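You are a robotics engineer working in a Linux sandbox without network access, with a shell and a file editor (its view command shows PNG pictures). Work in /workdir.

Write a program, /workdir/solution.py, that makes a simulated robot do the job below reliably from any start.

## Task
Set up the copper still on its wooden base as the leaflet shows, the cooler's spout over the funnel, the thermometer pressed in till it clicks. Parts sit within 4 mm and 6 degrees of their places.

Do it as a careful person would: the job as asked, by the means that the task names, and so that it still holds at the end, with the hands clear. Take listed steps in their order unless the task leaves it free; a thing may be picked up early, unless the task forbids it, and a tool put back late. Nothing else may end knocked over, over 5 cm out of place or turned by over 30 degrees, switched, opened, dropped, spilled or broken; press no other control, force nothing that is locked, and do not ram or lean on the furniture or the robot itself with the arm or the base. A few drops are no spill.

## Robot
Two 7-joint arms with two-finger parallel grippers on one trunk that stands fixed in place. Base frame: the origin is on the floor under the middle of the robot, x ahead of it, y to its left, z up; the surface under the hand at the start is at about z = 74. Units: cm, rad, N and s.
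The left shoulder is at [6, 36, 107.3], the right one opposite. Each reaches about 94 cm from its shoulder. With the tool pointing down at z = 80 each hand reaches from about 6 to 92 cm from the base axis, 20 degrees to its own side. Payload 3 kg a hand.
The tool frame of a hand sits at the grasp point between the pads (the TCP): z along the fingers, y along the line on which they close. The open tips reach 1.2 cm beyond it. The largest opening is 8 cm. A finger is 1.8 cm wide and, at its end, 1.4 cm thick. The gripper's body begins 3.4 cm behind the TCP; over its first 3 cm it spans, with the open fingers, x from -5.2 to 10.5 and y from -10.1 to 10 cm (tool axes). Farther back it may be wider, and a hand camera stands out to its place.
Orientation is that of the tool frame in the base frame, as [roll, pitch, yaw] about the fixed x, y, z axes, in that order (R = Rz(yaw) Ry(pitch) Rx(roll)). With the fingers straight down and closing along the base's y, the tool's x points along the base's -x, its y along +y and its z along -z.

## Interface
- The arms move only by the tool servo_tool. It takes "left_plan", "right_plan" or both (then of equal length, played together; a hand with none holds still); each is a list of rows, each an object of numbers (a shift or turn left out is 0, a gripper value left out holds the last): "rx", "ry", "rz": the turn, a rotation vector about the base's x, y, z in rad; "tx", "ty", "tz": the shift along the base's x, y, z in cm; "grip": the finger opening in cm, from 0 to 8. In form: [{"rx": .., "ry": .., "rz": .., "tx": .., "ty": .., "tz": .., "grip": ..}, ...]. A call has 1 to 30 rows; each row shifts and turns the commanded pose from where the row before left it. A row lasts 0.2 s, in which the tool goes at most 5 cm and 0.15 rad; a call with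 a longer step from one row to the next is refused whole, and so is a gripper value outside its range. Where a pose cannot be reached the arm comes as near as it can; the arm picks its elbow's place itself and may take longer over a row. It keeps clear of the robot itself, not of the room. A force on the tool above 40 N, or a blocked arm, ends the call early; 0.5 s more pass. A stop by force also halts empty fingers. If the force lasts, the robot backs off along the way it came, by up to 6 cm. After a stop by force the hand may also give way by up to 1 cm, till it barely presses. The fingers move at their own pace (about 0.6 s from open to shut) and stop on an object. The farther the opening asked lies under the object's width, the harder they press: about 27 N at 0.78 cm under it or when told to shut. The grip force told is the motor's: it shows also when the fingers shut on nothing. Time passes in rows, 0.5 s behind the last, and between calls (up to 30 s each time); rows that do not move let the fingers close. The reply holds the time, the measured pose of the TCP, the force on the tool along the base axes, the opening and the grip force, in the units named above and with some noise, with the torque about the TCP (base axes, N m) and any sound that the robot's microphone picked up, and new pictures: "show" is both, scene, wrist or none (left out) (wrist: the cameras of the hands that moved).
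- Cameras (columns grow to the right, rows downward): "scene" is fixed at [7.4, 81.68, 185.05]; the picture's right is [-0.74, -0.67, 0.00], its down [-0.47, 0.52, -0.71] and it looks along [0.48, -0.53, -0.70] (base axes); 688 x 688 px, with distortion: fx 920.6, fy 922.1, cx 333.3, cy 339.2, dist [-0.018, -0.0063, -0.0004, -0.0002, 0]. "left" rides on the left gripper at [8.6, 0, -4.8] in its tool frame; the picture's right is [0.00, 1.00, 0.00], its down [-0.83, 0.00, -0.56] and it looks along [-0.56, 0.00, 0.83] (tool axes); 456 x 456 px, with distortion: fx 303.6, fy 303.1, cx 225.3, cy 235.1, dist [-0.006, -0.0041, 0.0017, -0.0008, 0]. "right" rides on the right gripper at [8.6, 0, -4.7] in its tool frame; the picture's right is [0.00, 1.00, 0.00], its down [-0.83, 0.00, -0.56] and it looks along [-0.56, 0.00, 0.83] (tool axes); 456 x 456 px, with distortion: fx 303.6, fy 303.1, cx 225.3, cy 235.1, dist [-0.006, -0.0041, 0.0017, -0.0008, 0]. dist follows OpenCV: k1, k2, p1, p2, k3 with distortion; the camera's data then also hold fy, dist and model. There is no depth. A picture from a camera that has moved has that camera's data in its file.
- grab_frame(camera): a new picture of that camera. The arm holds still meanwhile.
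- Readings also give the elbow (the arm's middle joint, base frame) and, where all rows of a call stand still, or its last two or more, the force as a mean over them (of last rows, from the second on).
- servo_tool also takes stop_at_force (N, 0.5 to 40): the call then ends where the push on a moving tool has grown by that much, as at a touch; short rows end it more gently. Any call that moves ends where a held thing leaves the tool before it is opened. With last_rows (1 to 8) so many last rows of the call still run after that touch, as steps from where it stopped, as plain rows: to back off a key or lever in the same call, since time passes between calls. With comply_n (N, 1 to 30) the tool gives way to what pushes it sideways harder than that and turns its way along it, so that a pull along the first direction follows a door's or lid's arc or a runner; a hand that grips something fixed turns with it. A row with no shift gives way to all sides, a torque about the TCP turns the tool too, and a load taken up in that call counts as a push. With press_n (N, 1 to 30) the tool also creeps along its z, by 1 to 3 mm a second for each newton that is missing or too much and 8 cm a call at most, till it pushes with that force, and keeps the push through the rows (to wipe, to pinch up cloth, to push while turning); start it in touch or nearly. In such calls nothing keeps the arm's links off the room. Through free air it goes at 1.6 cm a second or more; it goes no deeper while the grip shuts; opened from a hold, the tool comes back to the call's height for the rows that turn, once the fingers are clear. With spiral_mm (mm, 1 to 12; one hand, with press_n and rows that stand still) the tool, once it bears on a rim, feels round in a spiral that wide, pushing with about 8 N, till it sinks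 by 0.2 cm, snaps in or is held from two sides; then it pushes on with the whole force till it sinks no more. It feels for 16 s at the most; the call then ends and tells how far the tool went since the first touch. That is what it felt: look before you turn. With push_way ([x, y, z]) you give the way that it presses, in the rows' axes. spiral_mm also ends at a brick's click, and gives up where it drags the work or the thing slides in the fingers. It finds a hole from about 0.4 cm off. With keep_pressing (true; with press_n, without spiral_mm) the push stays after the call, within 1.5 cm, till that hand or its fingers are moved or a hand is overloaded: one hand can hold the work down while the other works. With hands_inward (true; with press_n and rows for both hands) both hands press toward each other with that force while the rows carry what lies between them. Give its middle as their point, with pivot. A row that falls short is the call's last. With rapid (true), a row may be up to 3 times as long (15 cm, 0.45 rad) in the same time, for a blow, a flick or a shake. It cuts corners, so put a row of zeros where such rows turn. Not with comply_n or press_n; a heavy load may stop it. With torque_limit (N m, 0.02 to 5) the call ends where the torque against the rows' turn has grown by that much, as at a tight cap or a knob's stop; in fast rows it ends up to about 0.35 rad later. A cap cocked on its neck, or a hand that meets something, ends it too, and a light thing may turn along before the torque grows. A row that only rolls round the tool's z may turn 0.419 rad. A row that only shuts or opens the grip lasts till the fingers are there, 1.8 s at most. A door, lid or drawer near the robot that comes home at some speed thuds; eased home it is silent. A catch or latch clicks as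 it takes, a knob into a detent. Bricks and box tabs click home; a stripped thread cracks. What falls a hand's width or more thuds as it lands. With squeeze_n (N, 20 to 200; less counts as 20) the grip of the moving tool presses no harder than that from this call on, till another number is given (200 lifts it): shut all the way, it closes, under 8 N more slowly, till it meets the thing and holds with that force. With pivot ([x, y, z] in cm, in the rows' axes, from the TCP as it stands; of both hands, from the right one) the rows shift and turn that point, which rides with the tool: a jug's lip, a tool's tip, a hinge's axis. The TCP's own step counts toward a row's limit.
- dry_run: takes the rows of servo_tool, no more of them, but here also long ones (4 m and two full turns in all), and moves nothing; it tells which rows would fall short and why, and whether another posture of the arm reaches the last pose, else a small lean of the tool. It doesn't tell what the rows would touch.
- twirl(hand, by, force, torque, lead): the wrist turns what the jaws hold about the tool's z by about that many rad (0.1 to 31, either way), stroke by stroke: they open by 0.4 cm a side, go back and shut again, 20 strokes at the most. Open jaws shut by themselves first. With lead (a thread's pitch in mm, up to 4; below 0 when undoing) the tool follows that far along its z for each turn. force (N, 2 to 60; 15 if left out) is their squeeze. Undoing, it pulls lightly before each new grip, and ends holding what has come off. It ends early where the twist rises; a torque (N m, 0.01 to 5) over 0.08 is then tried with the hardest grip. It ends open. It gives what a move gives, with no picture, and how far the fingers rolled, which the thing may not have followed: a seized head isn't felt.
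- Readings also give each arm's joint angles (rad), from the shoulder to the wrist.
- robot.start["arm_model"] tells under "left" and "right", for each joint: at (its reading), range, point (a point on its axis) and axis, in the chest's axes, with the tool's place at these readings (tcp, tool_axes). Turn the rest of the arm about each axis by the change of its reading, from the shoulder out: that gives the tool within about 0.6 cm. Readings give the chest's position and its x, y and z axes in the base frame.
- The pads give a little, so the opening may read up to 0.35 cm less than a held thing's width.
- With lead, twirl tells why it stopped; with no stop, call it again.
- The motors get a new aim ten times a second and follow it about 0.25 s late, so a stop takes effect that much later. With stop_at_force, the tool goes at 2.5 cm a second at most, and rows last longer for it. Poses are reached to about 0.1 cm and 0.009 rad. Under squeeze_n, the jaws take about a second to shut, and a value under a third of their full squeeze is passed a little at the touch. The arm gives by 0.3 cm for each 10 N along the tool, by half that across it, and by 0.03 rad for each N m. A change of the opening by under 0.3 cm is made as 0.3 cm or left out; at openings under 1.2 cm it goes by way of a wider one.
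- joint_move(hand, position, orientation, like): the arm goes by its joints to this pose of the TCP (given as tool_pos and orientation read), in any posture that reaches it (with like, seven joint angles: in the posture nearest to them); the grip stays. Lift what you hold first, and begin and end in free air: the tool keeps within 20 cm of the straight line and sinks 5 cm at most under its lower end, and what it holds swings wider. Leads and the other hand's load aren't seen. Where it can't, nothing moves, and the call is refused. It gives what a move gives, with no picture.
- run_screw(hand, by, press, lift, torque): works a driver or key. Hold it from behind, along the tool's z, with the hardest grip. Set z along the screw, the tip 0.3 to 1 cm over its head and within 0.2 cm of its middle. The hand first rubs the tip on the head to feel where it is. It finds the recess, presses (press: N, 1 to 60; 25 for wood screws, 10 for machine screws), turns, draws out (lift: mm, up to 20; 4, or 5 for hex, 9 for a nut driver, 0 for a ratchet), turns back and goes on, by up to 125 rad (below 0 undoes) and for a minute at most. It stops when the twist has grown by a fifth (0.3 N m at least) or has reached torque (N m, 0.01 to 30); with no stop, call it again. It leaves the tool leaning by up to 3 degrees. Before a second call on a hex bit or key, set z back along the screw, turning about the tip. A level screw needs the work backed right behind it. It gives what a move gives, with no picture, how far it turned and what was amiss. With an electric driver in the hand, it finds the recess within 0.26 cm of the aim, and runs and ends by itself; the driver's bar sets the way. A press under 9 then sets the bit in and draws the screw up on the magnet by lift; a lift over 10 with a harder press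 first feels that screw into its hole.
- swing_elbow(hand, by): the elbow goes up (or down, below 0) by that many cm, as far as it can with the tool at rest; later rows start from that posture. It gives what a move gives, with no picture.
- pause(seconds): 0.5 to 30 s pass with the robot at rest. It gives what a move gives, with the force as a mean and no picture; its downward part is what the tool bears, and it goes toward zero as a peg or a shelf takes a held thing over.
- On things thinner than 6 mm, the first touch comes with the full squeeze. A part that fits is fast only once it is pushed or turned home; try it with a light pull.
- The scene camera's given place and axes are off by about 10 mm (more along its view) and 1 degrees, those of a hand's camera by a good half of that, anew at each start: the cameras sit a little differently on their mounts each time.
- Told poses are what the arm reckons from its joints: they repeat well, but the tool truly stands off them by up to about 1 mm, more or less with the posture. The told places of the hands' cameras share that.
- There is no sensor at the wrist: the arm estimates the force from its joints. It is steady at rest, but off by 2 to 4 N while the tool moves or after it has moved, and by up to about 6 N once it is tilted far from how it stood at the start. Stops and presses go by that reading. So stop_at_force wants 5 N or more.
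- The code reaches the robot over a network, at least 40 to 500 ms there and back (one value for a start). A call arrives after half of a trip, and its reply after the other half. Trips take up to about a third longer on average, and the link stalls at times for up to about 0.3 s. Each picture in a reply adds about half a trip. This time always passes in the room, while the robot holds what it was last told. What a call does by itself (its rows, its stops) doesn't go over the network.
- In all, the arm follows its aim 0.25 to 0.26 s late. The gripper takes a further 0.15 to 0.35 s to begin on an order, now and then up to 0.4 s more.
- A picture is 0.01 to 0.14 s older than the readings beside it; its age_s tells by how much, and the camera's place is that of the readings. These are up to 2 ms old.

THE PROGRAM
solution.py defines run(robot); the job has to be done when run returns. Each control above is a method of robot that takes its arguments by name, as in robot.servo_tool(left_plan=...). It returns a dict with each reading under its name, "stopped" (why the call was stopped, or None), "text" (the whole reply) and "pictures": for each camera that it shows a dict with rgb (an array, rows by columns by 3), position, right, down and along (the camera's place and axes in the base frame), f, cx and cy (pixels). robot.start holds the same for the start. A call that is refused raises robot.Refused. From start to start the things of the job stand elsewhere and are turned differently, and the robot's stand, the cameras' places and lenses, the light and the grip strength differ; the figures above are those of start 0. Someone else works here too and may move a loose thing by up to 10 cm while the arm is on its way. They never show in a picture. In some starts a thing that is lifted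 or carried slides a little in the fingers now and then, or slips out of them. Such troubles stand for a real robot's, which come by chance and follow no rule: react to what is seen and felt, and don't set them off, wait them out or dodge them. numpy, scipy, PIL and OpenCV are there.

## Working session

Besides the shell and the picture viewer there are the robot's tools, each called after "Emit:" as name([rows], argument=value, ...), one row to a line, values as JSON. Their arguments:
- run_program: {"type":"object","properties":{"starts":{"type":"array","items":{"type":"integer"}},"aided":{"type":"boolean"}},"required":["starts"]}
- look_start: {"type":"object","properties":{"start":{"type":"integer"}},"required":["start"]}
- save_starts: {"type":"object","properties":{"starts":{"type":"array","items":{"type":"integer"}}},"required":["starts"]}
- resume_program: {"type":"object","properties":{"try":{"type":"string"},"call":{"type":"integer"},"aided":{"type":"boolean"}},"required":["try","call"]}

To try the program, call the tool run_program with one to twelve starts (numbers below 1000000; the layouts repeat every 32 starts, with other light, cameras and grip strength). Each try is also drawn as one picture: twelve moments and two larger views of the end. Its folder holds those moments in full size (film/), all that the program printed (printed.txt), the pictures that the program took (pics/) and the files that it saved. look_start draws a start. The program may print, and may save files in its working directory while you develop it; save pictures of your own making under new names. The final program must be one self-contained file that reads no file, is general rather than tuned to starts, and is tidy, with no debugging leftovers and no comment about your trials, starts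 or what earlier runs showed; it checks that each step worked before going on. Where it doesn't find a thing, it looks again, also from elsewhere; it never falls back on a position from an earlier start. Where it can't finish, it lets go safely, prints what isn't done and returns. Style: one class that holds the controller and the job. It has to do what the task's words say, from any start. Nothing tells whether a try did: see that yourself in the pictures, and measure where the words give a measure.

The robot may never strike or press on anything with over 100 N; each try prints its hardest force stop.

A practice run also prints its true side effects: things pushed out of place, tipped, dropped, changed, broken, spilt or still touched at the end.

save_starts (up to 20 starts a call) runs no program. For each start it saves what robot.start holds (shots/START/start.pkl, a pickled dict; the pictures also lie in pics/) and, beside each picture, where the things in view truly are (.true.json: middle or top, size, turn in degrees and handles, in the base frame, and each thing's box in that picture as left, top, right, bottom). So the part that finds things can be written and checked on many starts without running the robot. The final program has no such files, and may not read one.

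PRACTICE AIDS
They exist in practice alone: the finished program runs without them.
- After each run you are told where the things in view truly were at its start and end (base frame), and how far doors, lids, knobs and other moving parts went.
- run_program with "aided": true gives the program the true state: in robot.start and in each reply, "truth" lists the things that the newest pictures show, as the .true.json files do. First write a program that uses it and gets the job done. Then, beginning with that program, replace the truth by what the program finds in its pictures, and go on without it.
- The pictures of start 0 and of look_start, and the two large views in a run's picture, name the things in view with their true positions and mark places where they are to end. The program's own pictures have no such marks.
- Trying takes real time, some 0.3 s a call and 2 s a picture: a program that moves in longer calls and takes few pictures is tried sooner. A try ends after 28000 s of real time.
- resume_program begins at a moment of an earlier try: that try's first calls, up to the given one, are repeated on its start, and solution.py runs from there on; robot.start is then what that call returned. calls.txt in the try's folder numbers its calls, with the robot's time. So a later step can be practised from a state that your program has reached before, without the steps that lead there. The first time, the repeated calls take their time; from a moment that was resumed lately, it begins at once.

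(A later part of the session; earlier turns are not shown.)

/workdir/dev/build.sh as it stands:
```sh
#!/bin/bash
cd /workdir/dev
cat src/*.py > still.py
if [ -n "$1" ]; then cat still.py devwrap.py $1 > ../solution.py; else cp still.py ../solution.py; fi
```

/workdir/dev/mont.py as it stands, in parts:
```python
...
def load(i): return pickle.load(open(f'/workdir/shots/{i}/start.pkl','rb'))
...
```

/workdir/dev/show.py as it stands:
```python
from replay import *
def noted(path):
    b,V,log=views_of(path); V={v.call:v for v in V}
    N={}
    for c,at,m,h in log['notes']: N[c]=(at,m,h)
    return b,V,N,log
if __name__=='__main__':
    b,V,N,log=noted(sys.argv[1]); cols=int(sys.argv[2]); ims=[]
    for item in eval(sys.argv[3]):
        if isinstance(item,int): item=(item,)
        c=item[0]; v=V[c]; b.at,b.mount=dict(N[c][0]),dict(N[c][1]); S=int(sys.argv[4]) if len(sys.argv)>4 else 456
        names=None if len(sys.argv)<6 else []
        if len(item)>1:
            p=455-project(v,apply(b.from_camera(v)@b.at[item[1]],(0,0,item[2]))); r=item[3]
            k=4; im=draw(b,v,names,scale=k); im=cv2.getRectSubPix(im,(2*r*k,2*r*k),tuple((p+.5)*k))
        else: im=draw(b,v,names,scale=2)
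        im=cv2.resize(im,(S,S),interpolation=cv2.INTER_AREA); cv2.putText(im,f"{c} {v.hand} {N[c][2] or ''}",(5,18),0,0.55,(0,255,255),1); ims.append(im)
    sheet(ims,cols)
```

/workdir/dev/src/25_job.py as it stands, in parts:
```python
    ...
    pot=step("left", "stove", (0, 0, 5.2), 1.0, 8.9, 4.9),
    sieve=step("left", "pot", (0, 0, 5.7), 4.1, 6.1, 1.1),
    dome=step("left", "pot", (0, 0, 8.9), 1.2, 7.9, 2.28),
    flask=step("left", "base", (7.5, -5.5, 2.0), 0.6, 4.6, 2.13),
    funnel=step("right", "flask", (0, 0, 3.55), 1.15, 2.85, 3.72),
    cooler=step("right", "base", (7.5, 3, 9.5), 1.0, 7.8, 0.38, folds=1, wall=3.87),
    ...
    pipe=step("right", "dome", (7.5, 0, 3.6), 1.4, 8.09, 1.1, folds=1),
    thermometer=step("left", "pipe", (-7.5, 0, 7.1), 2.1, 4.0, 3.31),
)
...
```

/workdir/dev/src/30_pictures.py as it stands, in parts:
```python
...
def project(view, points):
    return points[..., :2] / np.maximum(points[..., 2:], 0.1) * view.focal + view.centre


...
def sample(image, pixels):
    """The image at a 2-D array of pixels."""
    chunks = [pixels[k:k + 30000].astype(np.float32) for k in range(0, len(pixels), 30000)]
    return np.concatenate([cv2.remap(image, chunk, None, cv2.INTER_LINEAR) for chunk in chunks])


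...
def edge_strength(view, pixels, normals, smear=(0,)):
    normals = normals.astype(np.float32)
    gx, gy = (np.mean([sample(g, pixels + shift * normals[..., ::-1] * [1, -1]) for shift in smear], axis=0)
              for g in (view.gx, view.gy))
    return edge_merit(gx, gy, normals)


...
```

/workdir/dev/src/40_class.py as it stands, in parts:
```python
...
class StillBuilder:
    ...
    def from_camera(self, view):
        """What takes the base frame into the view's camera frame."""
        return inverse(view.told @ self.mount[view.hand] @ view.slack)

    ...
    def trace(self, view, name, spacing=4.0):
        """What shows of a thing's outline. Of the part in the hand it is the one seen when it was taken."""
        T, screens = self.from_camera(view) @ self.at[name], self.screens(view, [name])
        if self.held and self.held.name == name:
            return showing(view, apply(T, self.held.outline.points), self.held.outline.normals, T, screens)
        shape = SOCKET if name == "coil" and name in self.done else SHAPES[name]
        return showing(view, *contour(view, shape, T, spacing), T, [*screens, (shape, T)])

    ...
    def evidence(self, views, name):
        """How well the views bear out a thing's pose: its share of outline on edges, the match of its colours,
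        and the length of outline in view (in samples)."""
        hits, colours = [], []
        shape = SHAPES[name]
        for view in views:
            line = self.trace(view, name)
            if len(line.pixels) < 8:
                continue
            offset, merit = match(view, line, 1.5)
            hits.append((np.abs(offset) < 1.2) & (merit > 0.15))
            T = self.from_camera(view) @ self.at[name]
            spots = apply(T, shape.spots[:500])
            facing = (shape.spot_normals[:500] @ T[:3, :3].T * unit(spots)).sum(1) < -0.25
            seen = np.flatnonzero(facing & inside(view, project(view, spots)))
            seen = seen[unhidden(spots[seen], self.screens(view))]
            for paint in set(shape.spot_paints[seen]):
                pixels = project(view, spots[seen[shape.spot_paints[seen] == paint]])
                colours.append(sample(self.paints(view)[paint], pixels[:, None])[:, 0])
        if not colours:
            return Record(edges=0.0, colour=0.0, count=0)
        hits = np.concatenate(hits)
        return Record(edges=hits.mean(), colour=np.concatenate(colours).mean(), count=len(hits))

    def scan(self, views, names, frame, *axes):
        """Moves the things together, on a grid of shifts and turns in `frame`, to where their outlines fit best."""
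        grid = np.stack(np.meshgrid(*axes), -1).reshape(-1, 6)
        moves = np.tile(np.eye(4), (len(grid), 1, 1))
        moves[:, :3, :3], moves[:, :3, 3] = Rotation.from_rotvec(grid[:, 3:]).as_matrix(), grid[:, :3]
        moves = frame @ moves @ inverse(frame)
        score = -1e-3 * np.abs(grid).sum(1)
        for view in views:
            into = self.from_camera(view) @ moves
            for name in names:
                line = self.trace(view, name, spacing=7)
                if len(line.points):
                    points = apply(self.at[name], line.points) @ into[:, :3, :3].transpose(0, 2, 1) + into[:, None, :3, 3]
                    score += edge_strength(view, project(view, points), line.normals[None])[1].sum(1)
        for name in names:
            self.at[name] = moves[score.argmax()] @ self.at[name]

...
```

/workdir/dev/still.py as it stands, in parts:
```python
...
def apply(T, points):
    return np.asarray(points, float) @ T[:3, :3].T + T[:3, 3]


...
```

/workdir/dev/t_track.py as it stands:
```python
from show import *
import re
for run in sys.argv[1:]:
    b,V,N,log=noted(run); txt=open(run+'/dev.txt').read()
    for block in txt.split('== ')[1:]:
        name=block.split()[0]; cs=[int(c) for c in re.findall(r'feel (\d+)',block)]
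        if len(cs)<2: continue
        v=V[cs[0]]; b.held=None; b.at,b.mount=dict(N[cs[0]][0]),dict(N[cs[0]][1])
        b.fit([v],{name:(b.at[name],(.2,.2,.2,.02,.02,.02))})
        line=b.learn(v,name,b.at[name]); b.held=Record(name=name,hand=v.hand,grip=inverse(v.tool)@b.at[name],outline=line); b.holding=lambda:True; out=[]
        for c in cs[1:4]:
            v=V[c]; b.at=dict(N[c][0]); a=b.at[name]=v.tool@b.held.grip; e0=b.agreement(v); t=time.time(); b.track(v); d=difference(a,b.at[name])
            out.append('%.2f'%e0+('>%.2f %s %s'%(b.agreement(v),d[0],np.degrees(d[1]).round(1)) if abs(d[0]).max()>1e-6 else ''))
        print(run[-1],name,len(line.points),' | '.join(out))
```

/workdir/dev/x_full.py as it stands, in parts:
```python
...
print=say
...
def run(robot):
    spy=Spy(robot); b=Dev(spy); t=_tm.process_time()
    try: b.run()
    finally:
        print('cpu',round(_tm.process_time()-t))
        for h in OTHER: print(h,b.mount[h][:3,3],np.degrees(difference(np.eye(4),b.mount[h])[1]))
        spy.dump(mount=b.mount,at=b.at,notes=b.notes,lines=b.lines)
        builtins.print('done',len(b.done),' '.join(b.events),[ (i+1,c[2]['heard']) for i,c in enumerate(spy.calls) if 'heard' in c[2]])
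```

Emit:
run_program(starts=[0,1,2,5,6,7,8,10], aided=true)

```text
start 0: the program did not end by itself; ended at 367 s after 206 calls; force stops 0; side effects: still coil is still touched; picture: runs/012_start0/film.png
truly, at the start (base frame, cm): still base middle [78.9, 3.4, 79.2], turned -88.0 degrees; spirit burner middle [63.1, 26.4, 75.9], turned -73.0 degrees; stove ring middle [73.0, 30.5, 77.1], turned -84.0 degrees; copper pot middle [92.3, 30.7, 78.9], turned -114.0 degrees; rosemary sieve middle [58.2, 35.9, 77.4], turned -110.0 degrees; copper dome middle [74.4, 45.8, 78.3], turned -64.0 degrees; small flask middle [61.8, 17.6, 76.3], turned -87.0 degrees; small funnel middle [61.5, -6.9, 77.3], turned -56.0 degrees; copper cooler middle [81.6, -19.9, 78.2], turned -91.0 degrees; copper coil middle [81.9, -31.3, 79.6], turned -97.0 degrees; swan neck pipe middle [66.9, -29.5, 80.2], turned -87.0 degrees; thermometer middle [58.4, -2.5, 77.1], turned -56.0 degrees; pipe holder middle [66.9, -29.5, 77.3], turned -87.0 degrees; drilled block middle [59.9, -4.7, 75.5], turned -56.0 degrees
truly, at the end (base frame, cm): still base middle [78.9, 3.4, 79.2], turned -88.0 degrees; spirit burner middle [81.7, 10.9, 77.9], turned -151.0 degrees; stove ring middle [81.7, 10.9, 79.1], turned -88.0 degrees; copper pot middle [81.8, 10.9, 86.1], turned -131.0 degrees; copper dome middle [81.8, 10.9, 94.4], turned -90.0 degrees; small flask middle [73.7, -4.3, 78.3], turned -85.0 degrees; small funnel middle [73.7, -4.4, 81.0], turned 2.0 degrees; copper cooler middle [79.8, -4.1, 87.7], turned -87.0 degrees; copper coil middle [81.9, -31.2, 79.6], turned -97.0 degrees; swan neck pipe middle [66.9, -29.5, 80.2], turned -87.0 degrees; pipe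 holder middle [66.9, -29.5, 77.3], turned -87.0 degrees; leaflet middle [109.6, -20.6, 87.3], turned -87.0 degrees; drilled block middle [59.9, -4.7, 75.5], turned -56.0 degrees

start 1: the program did not end by itself; ended at 120 s after 58 calls; force stops 0; side effects: still stove is still touched; picture: runs/012_start1/film.png
truly, at the start (base frame, cm): still base middle [79.2, 4.1, 79.2], turned -83.0 degrees; spirit burner middle [59.8, 28.4, 75.9], turned -93.0 degrees; stove ring middle [71.0, 28.2, 77.1], turned -92.0 degrees; copper pot middle [84.2, 28.1, 78.9], turned -97.0 degrees; rosemary sieve middle [58.8, 39.2, 77.4], turned -95.0 degrees; copper dome middle [82.5, 45.3, 78.3], turned -118.0 degrees; small flask middle [63.6, 11.7, 76.3], turned -100.0 degrees; small funnel middle [58.0, -0.8, 77.3], turned -93.0 degrees; copper cooler middle [84.1, -19.9, 78.2], turned -83.0 degrees; copper coil middle [77.3, -33.0, 79.6], turned -70.0 degrees; swan neck pipe middle [62.1, -23.8, 80.2], turned -107.0 degrees; thermometer middle [58.3, 4.6, 77.1], turned -93.0 degrees; pipe holder middle [62.1, -23.8, 77.3], turned -107.0 degrees; drilled block middle [58.1, 1.9, 75.5], turned -93.0 degrees
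truly, at the end (base frame, cm): still base middle [79.2, 4.1, 79.2], turned -83.0 degrees; stove ring middle [71.0, 28.2, 77.1], turned -93.0 degrees; copper pot middle [84.2, 28.1, 78.9], turned -97.0 degrees; rosemary sieve middle [58.8, 39.2, 77.4], turned -95.0 degrees; copper dome middle [82.5, 45.3, 78.3], turned -118.0 degrees; small flask middle [63.6, 11.7, 76.3], turned -100.0 degrees; small funnel middle [58.0, -0.8, 77.3], turned -93.0 degrees; copper cooler middle [84.1, -19.9, 78.2], turned -83.0 degrees; copper coil middle [77.3, -33.0, 79.6], turned -70.0 degrees; swan neck pipe middle [62.1, -23.8, 80.2], turned -107.0 degrees; thermometer middle [58.3, 4.6, 77.1], turned -93.0 degrees; drilled block middle [58.1, 1.9, 75.5], turned -93.0 degrees; pipe holder middle [62.1, -23.8, 77.3], turned -107.0 degrees

start 2: the program ran to its end; ended at 502 s after 277 calls; force stops 0; side effects: none; picture: runs/012_start2/film.png
truly, at the start (base frame, cm): still base middle [73.1, 4.0, 79.2], turned -91.0 degrees; spirit burner middle [59.8, 26.7, 75.9], turned -84.0 degrees; stove ring middle [70.3, 25.8, 77.1], turned -90.0 degrees; copper pot middle [95.1, 27.9, 78.9], turned -119.0 degrees; rosemary sieve middle [67.6, 36.2, 77.4], turned -107.0 degrees; copper dome middle [78.3, 40.2, 78.3], turned -65.0 degrees; small flask middle [57.4, 10.5, 76.3], turned -95.0 degrees; small funnel middle [59.0, -4.5, 77.3], turned -90.0 degrees; copper cooler middle [80.4, -20.1, 78.2], turned -86.0 degrees; copper coil middle [82.1, -33.9, 79.6], turned -125.0 degrees; swan neck pipe middle [68.0, -25.9, 80.2], turned -86.0 degrees; thermometer middle [59.1, 0.9, 77.1], turned -90.0 degrees; drilled block middle [59.1, -1.8, 75.5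], turned -90.0 degrees; pipe holder middle [68.0, -25.9, 77.3], turned -86.0 degrees
truly, at the end (base frame, cm): still base middle [73.1, 4.0, 79.2], turned -91.0 degrees; spirit burner middle [76.2, 11.4, 77.9], turned -105.0 degrees; stove ring middle [76.2, 11.5, 79.1], turned -91.0 degrees; copper pot middle [76.3, 11.5, 86.1], turned -130.0 degrees; copper dome middle [76.3, 11.4, 94.4], turned -87.0 degrees; small flask middle [67.5, -3.4, 78.3], turned -49.0 degrees; small funnel middle [67.6, -3.4, 81.0], turned -141.0 degrees; copper cooler middle [73.5, -3.5, 87.7], turned -91.0 degrees; copper coil middle [75.9, -3.6, 89.5], turned -98.0 degrees; swan neck pipe middle [76.1, 3.9, 98.3], turned -92.0 degrees; thermometer middle [76.3, 11.4, 103.0], turned -81.0 degrees; pipe holder middle [68.0, -25.9, 77.3], turned -86.0 degrees
done 11 unconfirmed:flask search:flask:1 again:flask slid:flask [(271, 'snap')]

start 5: the program ran to its end; ended at 628 s after 291 calls; force stops 0; side effects: none; picture: runs/012_start5/film.png
truly, at the start (base frame, cm): still base middle [78.2, 3.5, 79.2], turned -84.0 degrees; spirit burner middle [61.3, 25.9, 75.9], turned -116.0 degrees; stove ring middle [74.6, 27.0, 77.1], turned -70.0 degrees; copper pot middle [91.1, 31.4, 78.9], turned -61.0 degrees; rosemary sieve middle [62.7, 37.6, 77.4], turned -69.0 degrees; copper dome middle [73.7, 42.6, 78.3], turned -77.0 degrees; small flask middle [56.4, 14.6, 76.3], turned -95.0 degrees; small funnel middle [57.7, -1.1, 77.3], turned -102.0 degrees; copper cooler middle [85.2, -19.5, 78.2], turned -80.0 degrees; copper coil middle [74.8, -31.9, 79.6], turned -110.0 degrees; swan neck pipe middle [63.7, -25.7, 80.2], turned -89.0 degrees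; thermometer middle [58.8, 4.2, 77.1], turned -102.0 degrees; pipe holder middle [63.7, -25.7, 77.3], turned -89.0 degrees; drilled block middle [58.2, 1.6, 75.5], turned -102.0 degrees
truly, at the end (base frame, cm): still base middle [78.2, 3.5, 79.2], turned -84.0 degrees; spirit burner middle [80.4, 11.2, 77.9], turned -149.0 degrees; stove ring middle [80.5, 11.3, 79.1], turned -84.0 degrees; copper pot middle [80.5, 11.3, 86.1], turned -75.0 degrees; copper dome middle [80.5, 11.2, 94.4], turned -99.0 degrees; small flask middle [73.5, -4.6, 78.3], turned -107.0 degrees; small funnel middle [73.5, -4.6, 81.0], turned -148.0 degrees; copper cooler middle [79.5, -3.9, 87.7], turned -83.0 degrees; copper coil middle [81.9, -3.6, 89.5], turned -88.0 degrees; swan neck pipe middle [81.2, 3.8, 98.3], turned -84.0 degrees; thermometer middle [80.5, 11.3, 103.0], turned -93.0 degrees; pipe holder middle [63.7, -25.7, 77.3], turned -89.0 degrees
done 11 lost:dome unconfirmed:dome search:dome:1 again:dome slid:funnel [(123, 'thud'), (285, 'snap')]

start 6: the program did not end by itself; ended at 429 s after 206 calls; force stops 0; side effects: still coil is still touched; picture: runs/012_start6/film.png
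truly, at the start (base frame, cm): still base middle [77.7, 6.0, 79.2], turned -89.0 degrees; spirit burner middle [56.9, 22.2, 75.9], turned -100.0 degrees; stove ring middle [71.6, 29.9, 77.1], turned -97.0 degrees; copper pot middle [88.2, 33.1, 78.9], turned -77.0 degrees; rosemary sieve middle [57.9, 34.5, 77.4], turned -104.0 degrees; copper dome middle [68.6, 45.6, 78.3], turned -73.0 degrees; small flask middle [57.4, 11.2, 76.3], turned -73.0 degrees; small funnel middle [58.0, -4.4, 77.3], turned -84.0 degrees; copper cooler middle [86.6, -16.2, 78.2], turned -82.0 degrees; copper coil middle [74.0, -25.4, 79.6], turned -99.0 degrees; swan neck pipe middle [59.0, -22.0, 80.2], turned -82.0 degrees; thermometer middle [57.4, 0.9, 77.1], turned -84.0 degrees; pipe holder middle [59.0, -22.0, 77.3], turned -82.0 degrees; drilled block middle [57.7, -1.7, 75.5], turned -84.0 degrees
truly, at the end (base frame, cm): still base middle [77.7, 6.0, 79.2], turned -89.0 degrees; spirit burner middle [80.6, 13.5, 77.9], turned -99.0 degrees; stove ring middle [80.7, 13.5, 79.1], turned -89.0 degrees; copper pot middle [80.7, 13.5, 86.1], turned -97.0 degrees; copper dome middle [80.8, 13.6, 94.4], turned -102.0 degrees; small flask middle [72.3, -1.5, 78.3], turned -43.0 degrees; copper cooler middle [78.4, -1.5, 87.7], turned -89.0 degrees; copper coil middle [74.0, -25.3, 79.6], turned -99.0 degrees; swan neck pipe middle [59.0, -22.0, 80.2], turned -82.0 degrees; thermometer middle [57.4, 0.9, 77.1], turned -84.0 degrees; pipe holder middle [59.0, -22.0, 77.3], turned -82.0 degrees; drilled block middle [57.7, -1.7, 75.5], turned -84.0 degrees; leaflet middle [105.2, -32.0, 87.3], turned -88.0 degrees

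start 7: the program did not end by itself; ended at 105 s after 58 calls; force stops 0; side effects: still stove is still touched; picture: runs/012_start7/film.png
truly, at the start (base frame, cm): still base middle [75.4, 5.9, 79.2], turned -97.0 degrees; spirit burner middle [62.7, 27.0, 75.9], turned -77.0 degrees; stove ring middle [73.7, 30.2, 77.1], turned -84.0 degrees; copper pot middle [87.9, 31.1, 78.9], turned -98.0 degrees; rosemary sieve middle [66.4, 40.2, 77.4], turned -88.0 degrees; copper dome middle [75.3, 43.4, 78.3], turned -81.0 degrees; small flask middle [58.1, 8.4, 76.3], turned -91.0 degrees; small funnel middle [57.3, -9.1, 77.3], turned -92.0 degrees; copper cooler middle [86.8, -17.8, 78.2], turned -91.0 degrees; copper coil middle [80.4, -30.4, 79.6], turned -69.0 degrees; swan neck pipe middle [62.8, -24.0, 80.2], turned -100.0 degrees; thermometer middle [57.6, -3.7, 77.1], turned -92.0 degrees; pipe holder middle [62.8, -24.0, 77.3], turned -100.0 degrees; drilled block middle [57.5, -6.4, 75.5], turned -92.0 degrees
truly, at the end (base frame, cm): still base middle [75.4, 5.9, 79.2], turned -97.0 degrees; spirit burner middle [79.3, 13.0, 77.9], turned -103.0 degrees; stove ring middle [73.7, 30.3, 77.1], turned -83.0 degrees; copper pot middle [87.9, 31.1, 78.9], turned -98.0 degrees; rosemary sieve middle [66.4, 40.2, 77.4], turned -88.0 degrees; copper dome middle [75.3, 43.4, 78.3], turned -81.0 degrees; copper cooler middle [86.8, -17.8, 78.2], turned -91.0 degrees; copper coil middle [80.4, -30.4, 79.6], turned -69.0 degrees; swan neck pipe middle [62.8, -24.0, 80.2], turned -100.0 degrees; pipe holder middle [62.8, -24.0, 77.3], turned -100.0 degrees; drilled block middle [57.5, -6.4, 75.5], turned -92.0 degrees

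start 8: the program ran to its end; ended at 578 s after 269 calls; force stops 0; side effects: none; picture: runs/012_start8/film.png
truly, at the start (base frame, cm): still base middle [78.6, 3.4, 79.2], turned -89.0 degrees; spirit burner middle [61.1, 23.5, 75.9], turned -116.0 degrees; stove ring middle [72.6, 28.1, 77.1], turned -100.0 degrees; copper pot middle [88.9, 32.5, 78.9], turned -87.0 degrees; rosemary sieve middle [63.5, 39.9, 77.4], turned -55.0 degrees; copper dome middle [75.1, 41.9, 78.3], turned -97.0 degrees; small flask middle [63.5, 12.0, 76.3], turned -78.0 degrees; small funnel middle [64.0, -2.3, 77.3], turned -86.0 degrees; copper cooler middle [82.7, -19.3, 78.2], turned -85.0 degrees; copper coil middle [82.9, -32.0, 79.6], turned -56.0 degrees; swan neck pipe middle [61.6, -25.3, 80.2], turned -79.0 degrees; thermometer middle [63.6, 3.1, 77.1], turned -86.0 degrees; pipe holder middle [61.6, -25.3, 77.3], turned -79.0 degrees; drilled block middle [63.8, 0.4, 75.5], turned -86.0 degrees
truly, at the end (base frame, cm): still base middle [78.6, 3.4, 79.2], turned -89.0 degrees; spirit burner middle [81.5, 10.8, 77.9], turned -135.0 degrees; stove ring middle [81.5, 10.8, 79.1], turned -150.0 degrees; copper pot middle [81.7, 10.7, 86.1], turned -105.0 degrees; copper dome middle [81.7, 10.8, 94.4], turned -128.0 degrees; small flask middle [73.3, -4.2, 78.3], turned -45.0 degrees; small funnel middle [73.4, -4.2, 81.0], turned -110.0 degrees; copper cooler middle [79.4, -4.1, 87.7], turned -89.0 degrees; copper coil middle [81.8, -4.1, 89.5], turned -38.0 degrees; swan neck pipe middle [81.7, 3.4, 98.3], turned -90.0 degrees; thermometer middle [81.7, 10.9, 103.0], turned -69.0 degrees; pipe holder middle [61.6, -25.3, 77.3], turned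 -79.0 degrees
done 11  [(263, 'snap')]

start 10: the program did not end by itself; ended at 434 s after 230 calls; force stops 0; side effects: still coil is still touched; picture: runs/012_start10/film.png
truly, at the start (base frame, cm): still base middle [77.3, 5.6, 79.2], turned -93.0 degrees; spirit burner middle [61.3, 26.4, 75.9], turned -95.0 degrees; stove ring middle [73.2, 28.6, 77.1], turned -108.0 degrees; copper pot middle [89.8, 29.4, 78.9], turned -85.0 degrees; rosemary sieve middle [70.2, 41.1, 77.4], turned -60.0 degrees; copper dome middle [85.9, 42.5, 78.3], turned -107.0 degrees; small flask middle [56.7, 17.7, 76.3], turned -87.0 degrees; small funnel middle [61.6, 1.2, 77.3], turned -84.0 degrees; copper cooler middle [80.8, -18.5, 78.2], turned -87.0 degrees; copper coil middle [85.6, -31.8, 79.6], turned -89.0 degrees; swan neck pipe middle [63.8, -28.0, 80.2], turned -59.0 degrees; thermometer middle [61.0, 6.6, 77.1], turned -84.0 degrees; pipe holder middle [63.8, -28.0, 77.3], turned -59.0 degrees; drilled block middle [61.3, 3.9, 75.5], turned -84.0 degrees
truly, at the end (base frame, cm): still base middle [77.3, 5.6, 79.2], turned -93.0 degrees; spirit burner middle [80.7, 13.0, 77.9], turned -136.0 degrees; stove ring middle [80.8, 12.9, 79.1], turned -93.0 degrees; copper pot middle [80.9, 12.9, 86.1], turned -54.0 degrees; copper dome middle [81.0, 12.9, 94.4], turned -121.0 degrees; small flask middle [71.6, -1.7, 78.3], turned -61.0 degrees; copper cooler middle [77.5, -1.9, 87.7], turned -92.0 degrees; copper coil middle [78.0, -37.8, 79.6], turned -90.0 degrees; swan neck pipe middle [63.8, -28.0, 80.2], turned -59.0 degrees; pipe holder middle [63.8, -28.0, 77.3], turned -59.0 degrees; leaflet middle [105.5, -30.8, 87.3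], turned -81.0 degrees
```

```bash
cd /workdir/runs; for s in 0 1 7; do tail -6 012_start$s/printed.txt | cut -c1-200; done; cd ../dev; python3 t_slide.py ../runs/012_start*; grep -h -B3 -A14 "== dome" ../runs/012_start5/dev.txt | cut -c1-150 | head -40
```

```text
  track 108 w1.09 a0.76>0.76 n178 TRUE d[0.04 0.07 0.01] tilt0 
  lowered [ 0.05 -0.08  0.1 ]
  confirm 112 sieve [80.6  11.23 12.9 ] y-33.3 l0.0 d [ 0.1  -0.12  0.  ] e0.88 c0.55 n178 TRUE d[ 0.1   0.03 -0.1 ] tilt0 
== dome left cost 0.2 call 114 q [0.03 0.01]
  confirm 116 dome [73.67 42.6  -0.  ] y-0.0 l0.0 d [-0.03  0.03  0.  ] e0.86 c0.74 n189 TRUE d[-0.03  0.   -0.  ] tilt0 
  confirm 119 dome [73.67 42.54  0.  ] y0.0 l0.0 d [ 0.   -0.06  0.  ] e0.80 c0.68 n303 TRUE d[-0.03 -0.06  0.  ] tilt0 
  track 121 w2.28 a0.52>0.88 n285 d [-0.04  0.02 -0.01] [0.08 0.31 0.11] TRUE d[-0.03  0.02  0.02] tilt0 
   [call 123] STOP stopped in row 5 (left hand): the held thing left the tool
   [call 123] {'heard': 'thud'}
  track 124 w0.00 a0.01>0.01 n205 TRUE d[ 0.03  0.1  15.11] tilt0 NO
  confirm 128 dome [80.5  11.35 16.1 ] y0.1 l0.0 d [0. 0. 0.] e0.00 c0.00 n0 TRUE d[  6.9  -31.25  16.1 ] tilt0 NO
  search dome 2 0.80 [73.73 42.69 -0.  ] y0.0 l0.0 TRUE d[ 0.13  0.09 -0.  ] tilt0
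== dome left cost 0.2 call 134 q [0.03 0.01]
  confirm 136 dome [73.6  42.66 -0.  ] y0.0 l0.0 d [-0.13 -0.03 -0.  ] e0.84 c0.74 n189 TRUE d[-0.    0.06 -0.  ] tilt0 
  confirm 139 dome [73.61 42.63  0.  ] y0.0 l0.0 d [ 0.01 -0.03  0.  ] e0.82 c0.69 n301 TRUE d[0.01 0.03 0.  ] tilt0 
  track 141 w2.28 a0.37>0.94 n284 d [-0.01  0.06  0.  ] [0.08 0.01 0.08] TRUE d[-0.02  0.01  0.01] tilt0 
  track 144 w2.28 a0.58>0.58 n284 TRUE d[-0.04  0.05  0.07] tilt0 
    seat pot e0.63 d[ 0.01  0.04 -0.  ]
  track 146 w2.28 a0.60>0.60 n284 TRUE d[0.   0.01 0.  ] tilt0 
    seat pot e0.66 d[-0.    0.04 -0.  ]
  track 149 w2.28 a0.51>0.51 n284 TRUE d[ 0.02  0.08 -0.02] tilt0 
  lowered [ 0.03 -0.05 -0.02]
  confirm 153 dome [80.54 11.22 16.1 ] y-23.8 l0.0 d [ 0.04 -0.12  0.  ] e0.81 c0.70 n197 TRUE d[ 0.04  0.02 -0.  ] tilt0 
== flask left cost 0.9 call 155 q [0.29 0.13]
  confirm 157 flask [56.48 14.59  0.  ] y-0.0 l0.0 d [ 0.1  -0.02 -0.  ] e0.92 c0.74 n117 TRUE d[ 0.08 -0.01  0.04] tilt0 
  confirm 160 flask [56.51 14.64  0.  ] y-0.0 l0.0 d [0.03 0.05 0.  ] e0.77 c0.76 n179 TRUE d[0.11 0.04 0.04] tilt0 
  track 162 w2.11 a0.12>0.75 n187 d [ 0.08  0.01 -0.24] [ 0.5   0.25 -0.14] TRUE d[ 0.11 -0.09 -0.02] tilt0 Traceback (most recent call last):
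  File "/workdir/dev/t_slide.py", line 4, in <module>
    log=pickle.load(open(run+'/log.pkl','rb')); now=dict(log['start']); last={}; still={}
                    ~~~~^^^^^^^^^^^^^^^^^^^^^
FileNotFoundError: [Errno 2] No such file or directory: '../runs/012_start0/log.pkl'
```

```bash
cd /workdir/runs; ls 012_start0 012_start1; tail -5 012_start1/calls.txt | cut -c1-200; for s in 0 1 7; do tail -4 012_start$s/dev.txt | cut -c1-200; done; dmesg 2>/dev/null | tail -3; free -m; cd ../dev;  python3 t_slide.py ../runs/012_start{2,5,8}
```

```text
012_start0:
calls.txt
dev.txt
film
film.png
pics
printed.txt
solution.py

012_start1:
calls.txt
dev.txt
film
film.png
pics
printed.txt
solution.py
54 114.2 s servo_tool
55 117.5 s servo_tool
56 117.9 s grab_frame
57 119.4 s servo_tool
58 119.8 s grab_frame
  confirm 197 cooler [82.18 -3.99  9.5 ] y-87.3 l0.0 d [0.04 0.03 0.  ] e0.80 c0.31 n356 TRUE d[ 0.03 -0.    0.05] tilt0 
== coil right cost 0.5 call 199 q [-0.08  0.23]
  confirm 201 coil [ 81.86 -31.33   0.  ] y-130.9 l0.0 d [-0.06 -0.04  0.  ] e0.72 c0.67 n713 TRUE d[-0.04 -0.03 -0.  ] tilt0 
  confirm 204 coil [ 81.76 -31.32  -0.  ] y-127.8 l0.0 d [-0.09  0.01 -0.  ] e0.65 c0.65 n1043 TRUE d[-0.14 -0.02 -0.01] tilt0 
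  confirm 49 burner [81.34 11.85  2.  ] y7.3 l0.0 d [ 0.07 -0.03  0.  ] e0.80 c0.47 n136 TRUE d[ 0.04 -0.05  0.04] tilt0 
== stove left cost 0.1 call 51 q [ 0.31 -0.15]
  confirm 53 stove [70.97 28.15  0.  ] y27.7 l0.0 d [-0.07 -0.06  0.  ] e0.68 c0.77 n808 TRUE d[-0.03 -0.05 -0.02] tilt0 
  confirm 56 stove [71.09 28.21  0.  ] y27.7 l0.0 d [0.12 0.07 0.  ] e0.68 c0.74 n705 TRUE d[ 0.09  0.01 -0.02] tilt0 
  confirm 49 burner [79.36 13.04  2.  ] y-26.5 l0.0 d [ 0.11 -0.04  0.  ] e0.78 c0.50 n144 TRUE d[0.06 0.04 0.04] tilt0 
== stove left cost 0.1 call 51 q [0.07 0.04]
  confirm 53 stove [73.62 30.17  0.  ] y35.9 l0.0 d [-0.01 -0.02 -0.  ] e0.67 c0.74 n829 TRUE d[-0.08 -0.03 -0.02] tilt0 
  confirm 56 stove [73.65 30.18  0.  ] y36.0 l0.0 d [0.03 0.01 0.  ] e0.72 c0.71 n817 TRUE d[-0.05 -0.02 -0.02] tilt0 
               total        used        free      shared  buff/cache   available
Mem:            3984         357        3373          13         474        3627
Swap:              0           0           0
../runs/012_start2
  call 138 flask moved [2.1 6.3 0.1] tilt 0 yaw -95.0 -98.0 since 137
  call 271 heard snap
../runs/012_start5
  call 123 stopped in row 5 (left hand): the held thing left the tool; the commanded pose is now the 
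  call 123 heard thud
  call 185 funnel slid [ 0.23 -0.02  0.99] world [ 0.   -0.07 -1.01] tilt 1 1 since 184
  call 285 heard snap
../runs/012_start8
  call 263 heard snap
```

```bash
cd /workdir/dev && python3 - <<'EOF'
s=open('src/40_class.py').read()
old=s[s.index("        for view in views:\n            into = self.from_camera(view) @ moves"):s.index("        for name in names:\n            self.at[name] = moves[score.argmax()]")]
new='''        for view in views:
            for name in names:
                line = self.trace(view, name, spacing=7)
                some = slice(0, None, len(line.points) // 160 + 1)
                points = apply(self.at[name], line.points[some])
                for k in range(0, len(grid) if len(points) else 0, 500):
                    into = self.from_camera(view) @ moves[k:k + 500]
                    pixels = project(view, points @ into[:, :3, :3].transpose(0, 2, 1) + into[:, None, :3, 3])
                    score[k:k + 500] += edge_strength(view, pixels, line.normals[None, some])[1].sum(1) * some.step
'''
s=s.replace(old,new)
open('src/40_class.py','w').write(s)
s=open('src/30_pictures.py').read()
s=s.replace('''    chunks = [pixels[k:k + 30000].astype(np.float32) for k in range(0, len(pixels), 30000)]
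    return np.concatenate([cv2.remap(image, chunk, None, cv2.INTER_LINEAR) for chunk in chunks])''','''    return cv2.remap(image, pixels.astype(np.float32), None, cv2.INTER_LINEAR)''')
open('src/30_pictures.py','w').write(s)
s=open('src/25_job.py').read()
s=s.replace('(0, 0, 3.55), 1.15, 2.85, 3.72','(0, 0, 3.7), 1.0, 2.7, 3.72').replace('2.1, 4.0, 3.31','2.1, 3.85, 3.31').replace('(0, 0, 5.7), 4.1','(0, 0, 5.78), 4.02')
open('src/25_job.py','w').write(s)
s=open('x_full.py').read()
s=s.replace("print('cpu',round(_tm.process_time()-t))","import resource; print('cpu',round(_tm.process_time()-t),'MB',resource.getrusage(0).ru_maxrss//1024)")
open('x_full.py','w').write(s)
EOF
grep -h -E "funnel|lowered" ../runs/012_start{2,5,8}/dev.txt | grep -A1 -E "confirm.*funnel" | cut -c1-140; grep -h -B1 -E "confirm.* (sieve|funnel) .* (12.9|5.55)" ../runs/012_start*/dev.txt | cut -c1-130;  python3 - <<'EOF'
import pickle,numpy as np
G=pickle.load(open('/workdir/dev/gba.pkl','rb'))
from collections import defaultdict
z=defaultdict(list)
for k,T in G['poses'].items():
    if len(k)==3: z[k[1],round(T[2,3]-74)].append(T[2,3]-74)
for k in sorted(z): print(k,len(z[k]),np.round(np.median(z[k]),2),end='; ')
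EOF
```

```text
  confirm 168 funnel [58.98 -4.49  1.9 ] y-89.8 l0.0 d [-0.05  0.02 -0.  ] e0.94 c0.59 n175 TRUE d[-0.02  0.01  0.02] tilt0 
  confirm 171 funnel [58.97 -4.51  1.9 ] y-89.8 l0.0 d [-0.01 -0.02 -0.  ] e0.59 c0.50 n279 TRUE d[-0.03 -0.01  0.02] tilt0 
  lowered [0.08 0.08 0.05]
  confirm 185 funnel [67.58 -3.37  5.55] y-141.0 l0.0 d [0.12 0.09 0.  ] e0.97 c0.58 n177 TRUE d[-0.02  0.03 -0.03] tilt0 
  lowered [-0.05 -0.05  0.03]
--
  confirm 179 funnel [57.64 -1.03  1.9 ] y-101.9 l0.0 d [-0.02  0.02  0.  ] e0.95 c0.64 n173 TRUE d[-0.06  0.07  0.02] tilt0 
  confirm 182 funnel [57.65 -1.08  1.9 ] y-101.9 l0.0 d [ 0.01 -0.04 -0.  ] e0.67 c0.35 n274 TRUE d[-0.05  0.02  0.02] tilt0 
  lowered [0.03 0.01 0.07]
  confirm 196 funnel [73.61 -4.62  5.55] y-143.8 l0.0 d [ 0.08 -0.02  0.  ] e0.96 c0.53 n170 TRUE d[ 0.11 -0.02 -0.03] tilt0 
  lowered [-0.08  0.02  0.02]
--
  confirm 159 funnel [64.08 -2.3   1.9 ] y-85.7 l0.0 d [ 0.1  -0.08  0.  ] e0.96 c0.58 n167 TRUE d[ 0.08 -0.    0.02] tilt0 
  confirm 162 funnel [63.95 -2.3   1.9 ] y-85.7 l0.0 d [-0.12 -0.   -0.  ] e0.56 c0.47 n268 TRUE d[-0.05 -0.    0.02] tilt0 
  lowered [0.1  0.05 0.1 ]
  confirm 176 funnel [73.43 -4.15  5.55] y-109.4 l0.0 d [0.13 0.14 0.  ] e0.96 c0.51 n172 TRUE d[ 0.13  0.05 -0.03] tilt0 
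  lowered [0.05 0.03 0.01]
  lowered [ 0.03 -0.1   0.11]
  confirm 112 sieve [81.81 10.94 12.9 ] y-17.7 l0.0 d [ 0.11 -0.09  0.  ] e0.87 c0.57 n182 TRUE d[ 0.01  0.04 -0.09] tilt0 
--
  lowered [ 0.03 -0.01  0.04]
  confirm 176 funnel [73.77 -4.37  5.55] y2.5 l0.0 d [0.07 0.   0.  ] e0.97 c0.55 n194 TRUE d[ 0.07  0.03 -0.03] tilt0 
--
  lowered [0.06 0.   0.07]
  confirm 132 sieve [81.02 12.88 12.9 ] y-42.8 l0.0 d [ 0.14 -0.09  0.  ] e0.85 c0.61 n194 TRUE d[ 0.12 -0.02 -0.09] tilt0 
--
  lowered [0.03 0.03 0.02]
  confirm 196 funnel [71.72 -1.58  5.55] y-121.9 l0.0 d [0.07 0.07 0.  ] e0.97 c0.61 n184 TRUE d[ 0.12  0.02 -0.03] tilt0 
--
  lowered [ 0.05 -0.01  0.08]
  confirm 112 sieve [76.31 11.41 12.9 ] y-31.1 l0.0 d [ 0.1  -0.07  0.  ] e0.81 c0.53 n188 TRUE d[ 0.01  0.01 -0.1 ] tilt0 
--
  lowered [0.08 0.08 0.05]
  confirm 185 funnel [67.58 -3.37  5.55] y-141.0 l0.0 d [0.12 0.09 0.  ] e0.97 c0.58 n177 TRUE d[-0.02  0.03 -0.03] tilt0 
--
  lowered [ 0.05 -0.08  0.1 ]
  confirm 112 sieve [80.6  11.23 12.9 ] y-33.3 l0.0 d [ 0.1  -0.12  0.  ] e0.88 c0.55 n178 TRUE d[ 0.1   0.03 -0.1 ] tilt0 
--
  lowered [0.03 0.01 0.07]
  confirm 196 funnel [73.61 -4.62  5.55] y-143.8 l0.0 d [ 0.08 -0.02  0.  ] e0.96 c0.53 n170 TRUE d[ 0.11 -0.02 -0.03] tilt0 
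--
  lowered [ 0.04 -0.04  0.11]
  confirm 112 sieve [80.9  13.46 12.9 ] y-19.5 l0.0 d [ 0.12 -0.08  0.  ] e0.88 c0.57 n192 TRUE d[ 0.1  -0.04 -0.09] tilt0 
--
  lowered [ 0.06 -0.    0.05]
  confirm 176 funnel [72.48 -1.45  5.55] y-109.5 l0.0 d [ 0.1  -0.05  0.  ] e0.97 c0.58 n178 TRUE d[ 0.08  0.05 -0.03] tilt0 
--
  lowered [0.11 0.02 0.09]
  confirm 112 sieve [81.65 10.76 12.9 ] y-19.1 l0.0 d [ 0.13 -0.05  0.  ] e0.89 c0.57 n179 TRUE d[-0.05  0.06 -0.09] tilt0 
--
  lowered [0.1  0.05 0.1 ]
  confirm 176 funnel [73.43 -4.15  5.55] y-109.4 l0.0 d [0.13 0.14 0.  ] e0.96 c0.51 n172 TRUE d[ 0.13  0.05 -0.03] tilt0 
('base', 0) 6 -0.03; ('block', 0) 6 0.01; ('burner', 0) 6 0.01; ('burner', 2) 6 2.01; ('coil', 0) 6 0.01; ('coil', 10) 9 9.9; ('cooler', 0) 6 0.02; ('cooler', 10) 8 9.51; ('dome', 0) 6 -0.01; ('dome', 16) 8 16.1; ('flask', 0) 6 0.01; ('flask', 2) 11 2.0; ('funnel', 2) 6 1.9; ('funnel', 6) 4 5.6; ('holder', 0) 6 0.01; ('pipe', 2) 7 1.6; ('pipe', 20) 2 19.7; ('pot', 0) 6 -0.02; ('pot', 7) 11 7.19; ('sieve', 0) 6 -0.01; ('sieve', 13) 8 13.0; ('stove', 0) 7 0.0; ('stove', 2) 13 2.0; ('thermometer', 1) 6 0.9; ('thermometer', 27) 1 26.81; 
```

```bash
cd /workdir/dev && sed -i 's/(0, 0, 3.7), 1.0, 2.7, 3.72/(0, 0, 3.6), 1.1, 2.7, 3.72/; s/(0, 0, 5.78), 4.02/(0, 0, 5.8), 4.0/' src/25_job.py && ./build.sh x_full.py && timeout 300 python3 t_track.py ../runs/011_start0 | head -3
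```

```text
0 burner 209 0.10>0.61 [-0.03  0.05 -0.25] [ 0.6  0.3 -0.1] | 0.59
0 stove 749 0.38>0.79 [-0.01 -0.02 -0.02] [-0.3  0.1  0.2] | 0.76
0 pot 382 0.53>0.60 [0.02 0.02 0.01] [ 0.1 -0.3  0. ] | 0.58
```

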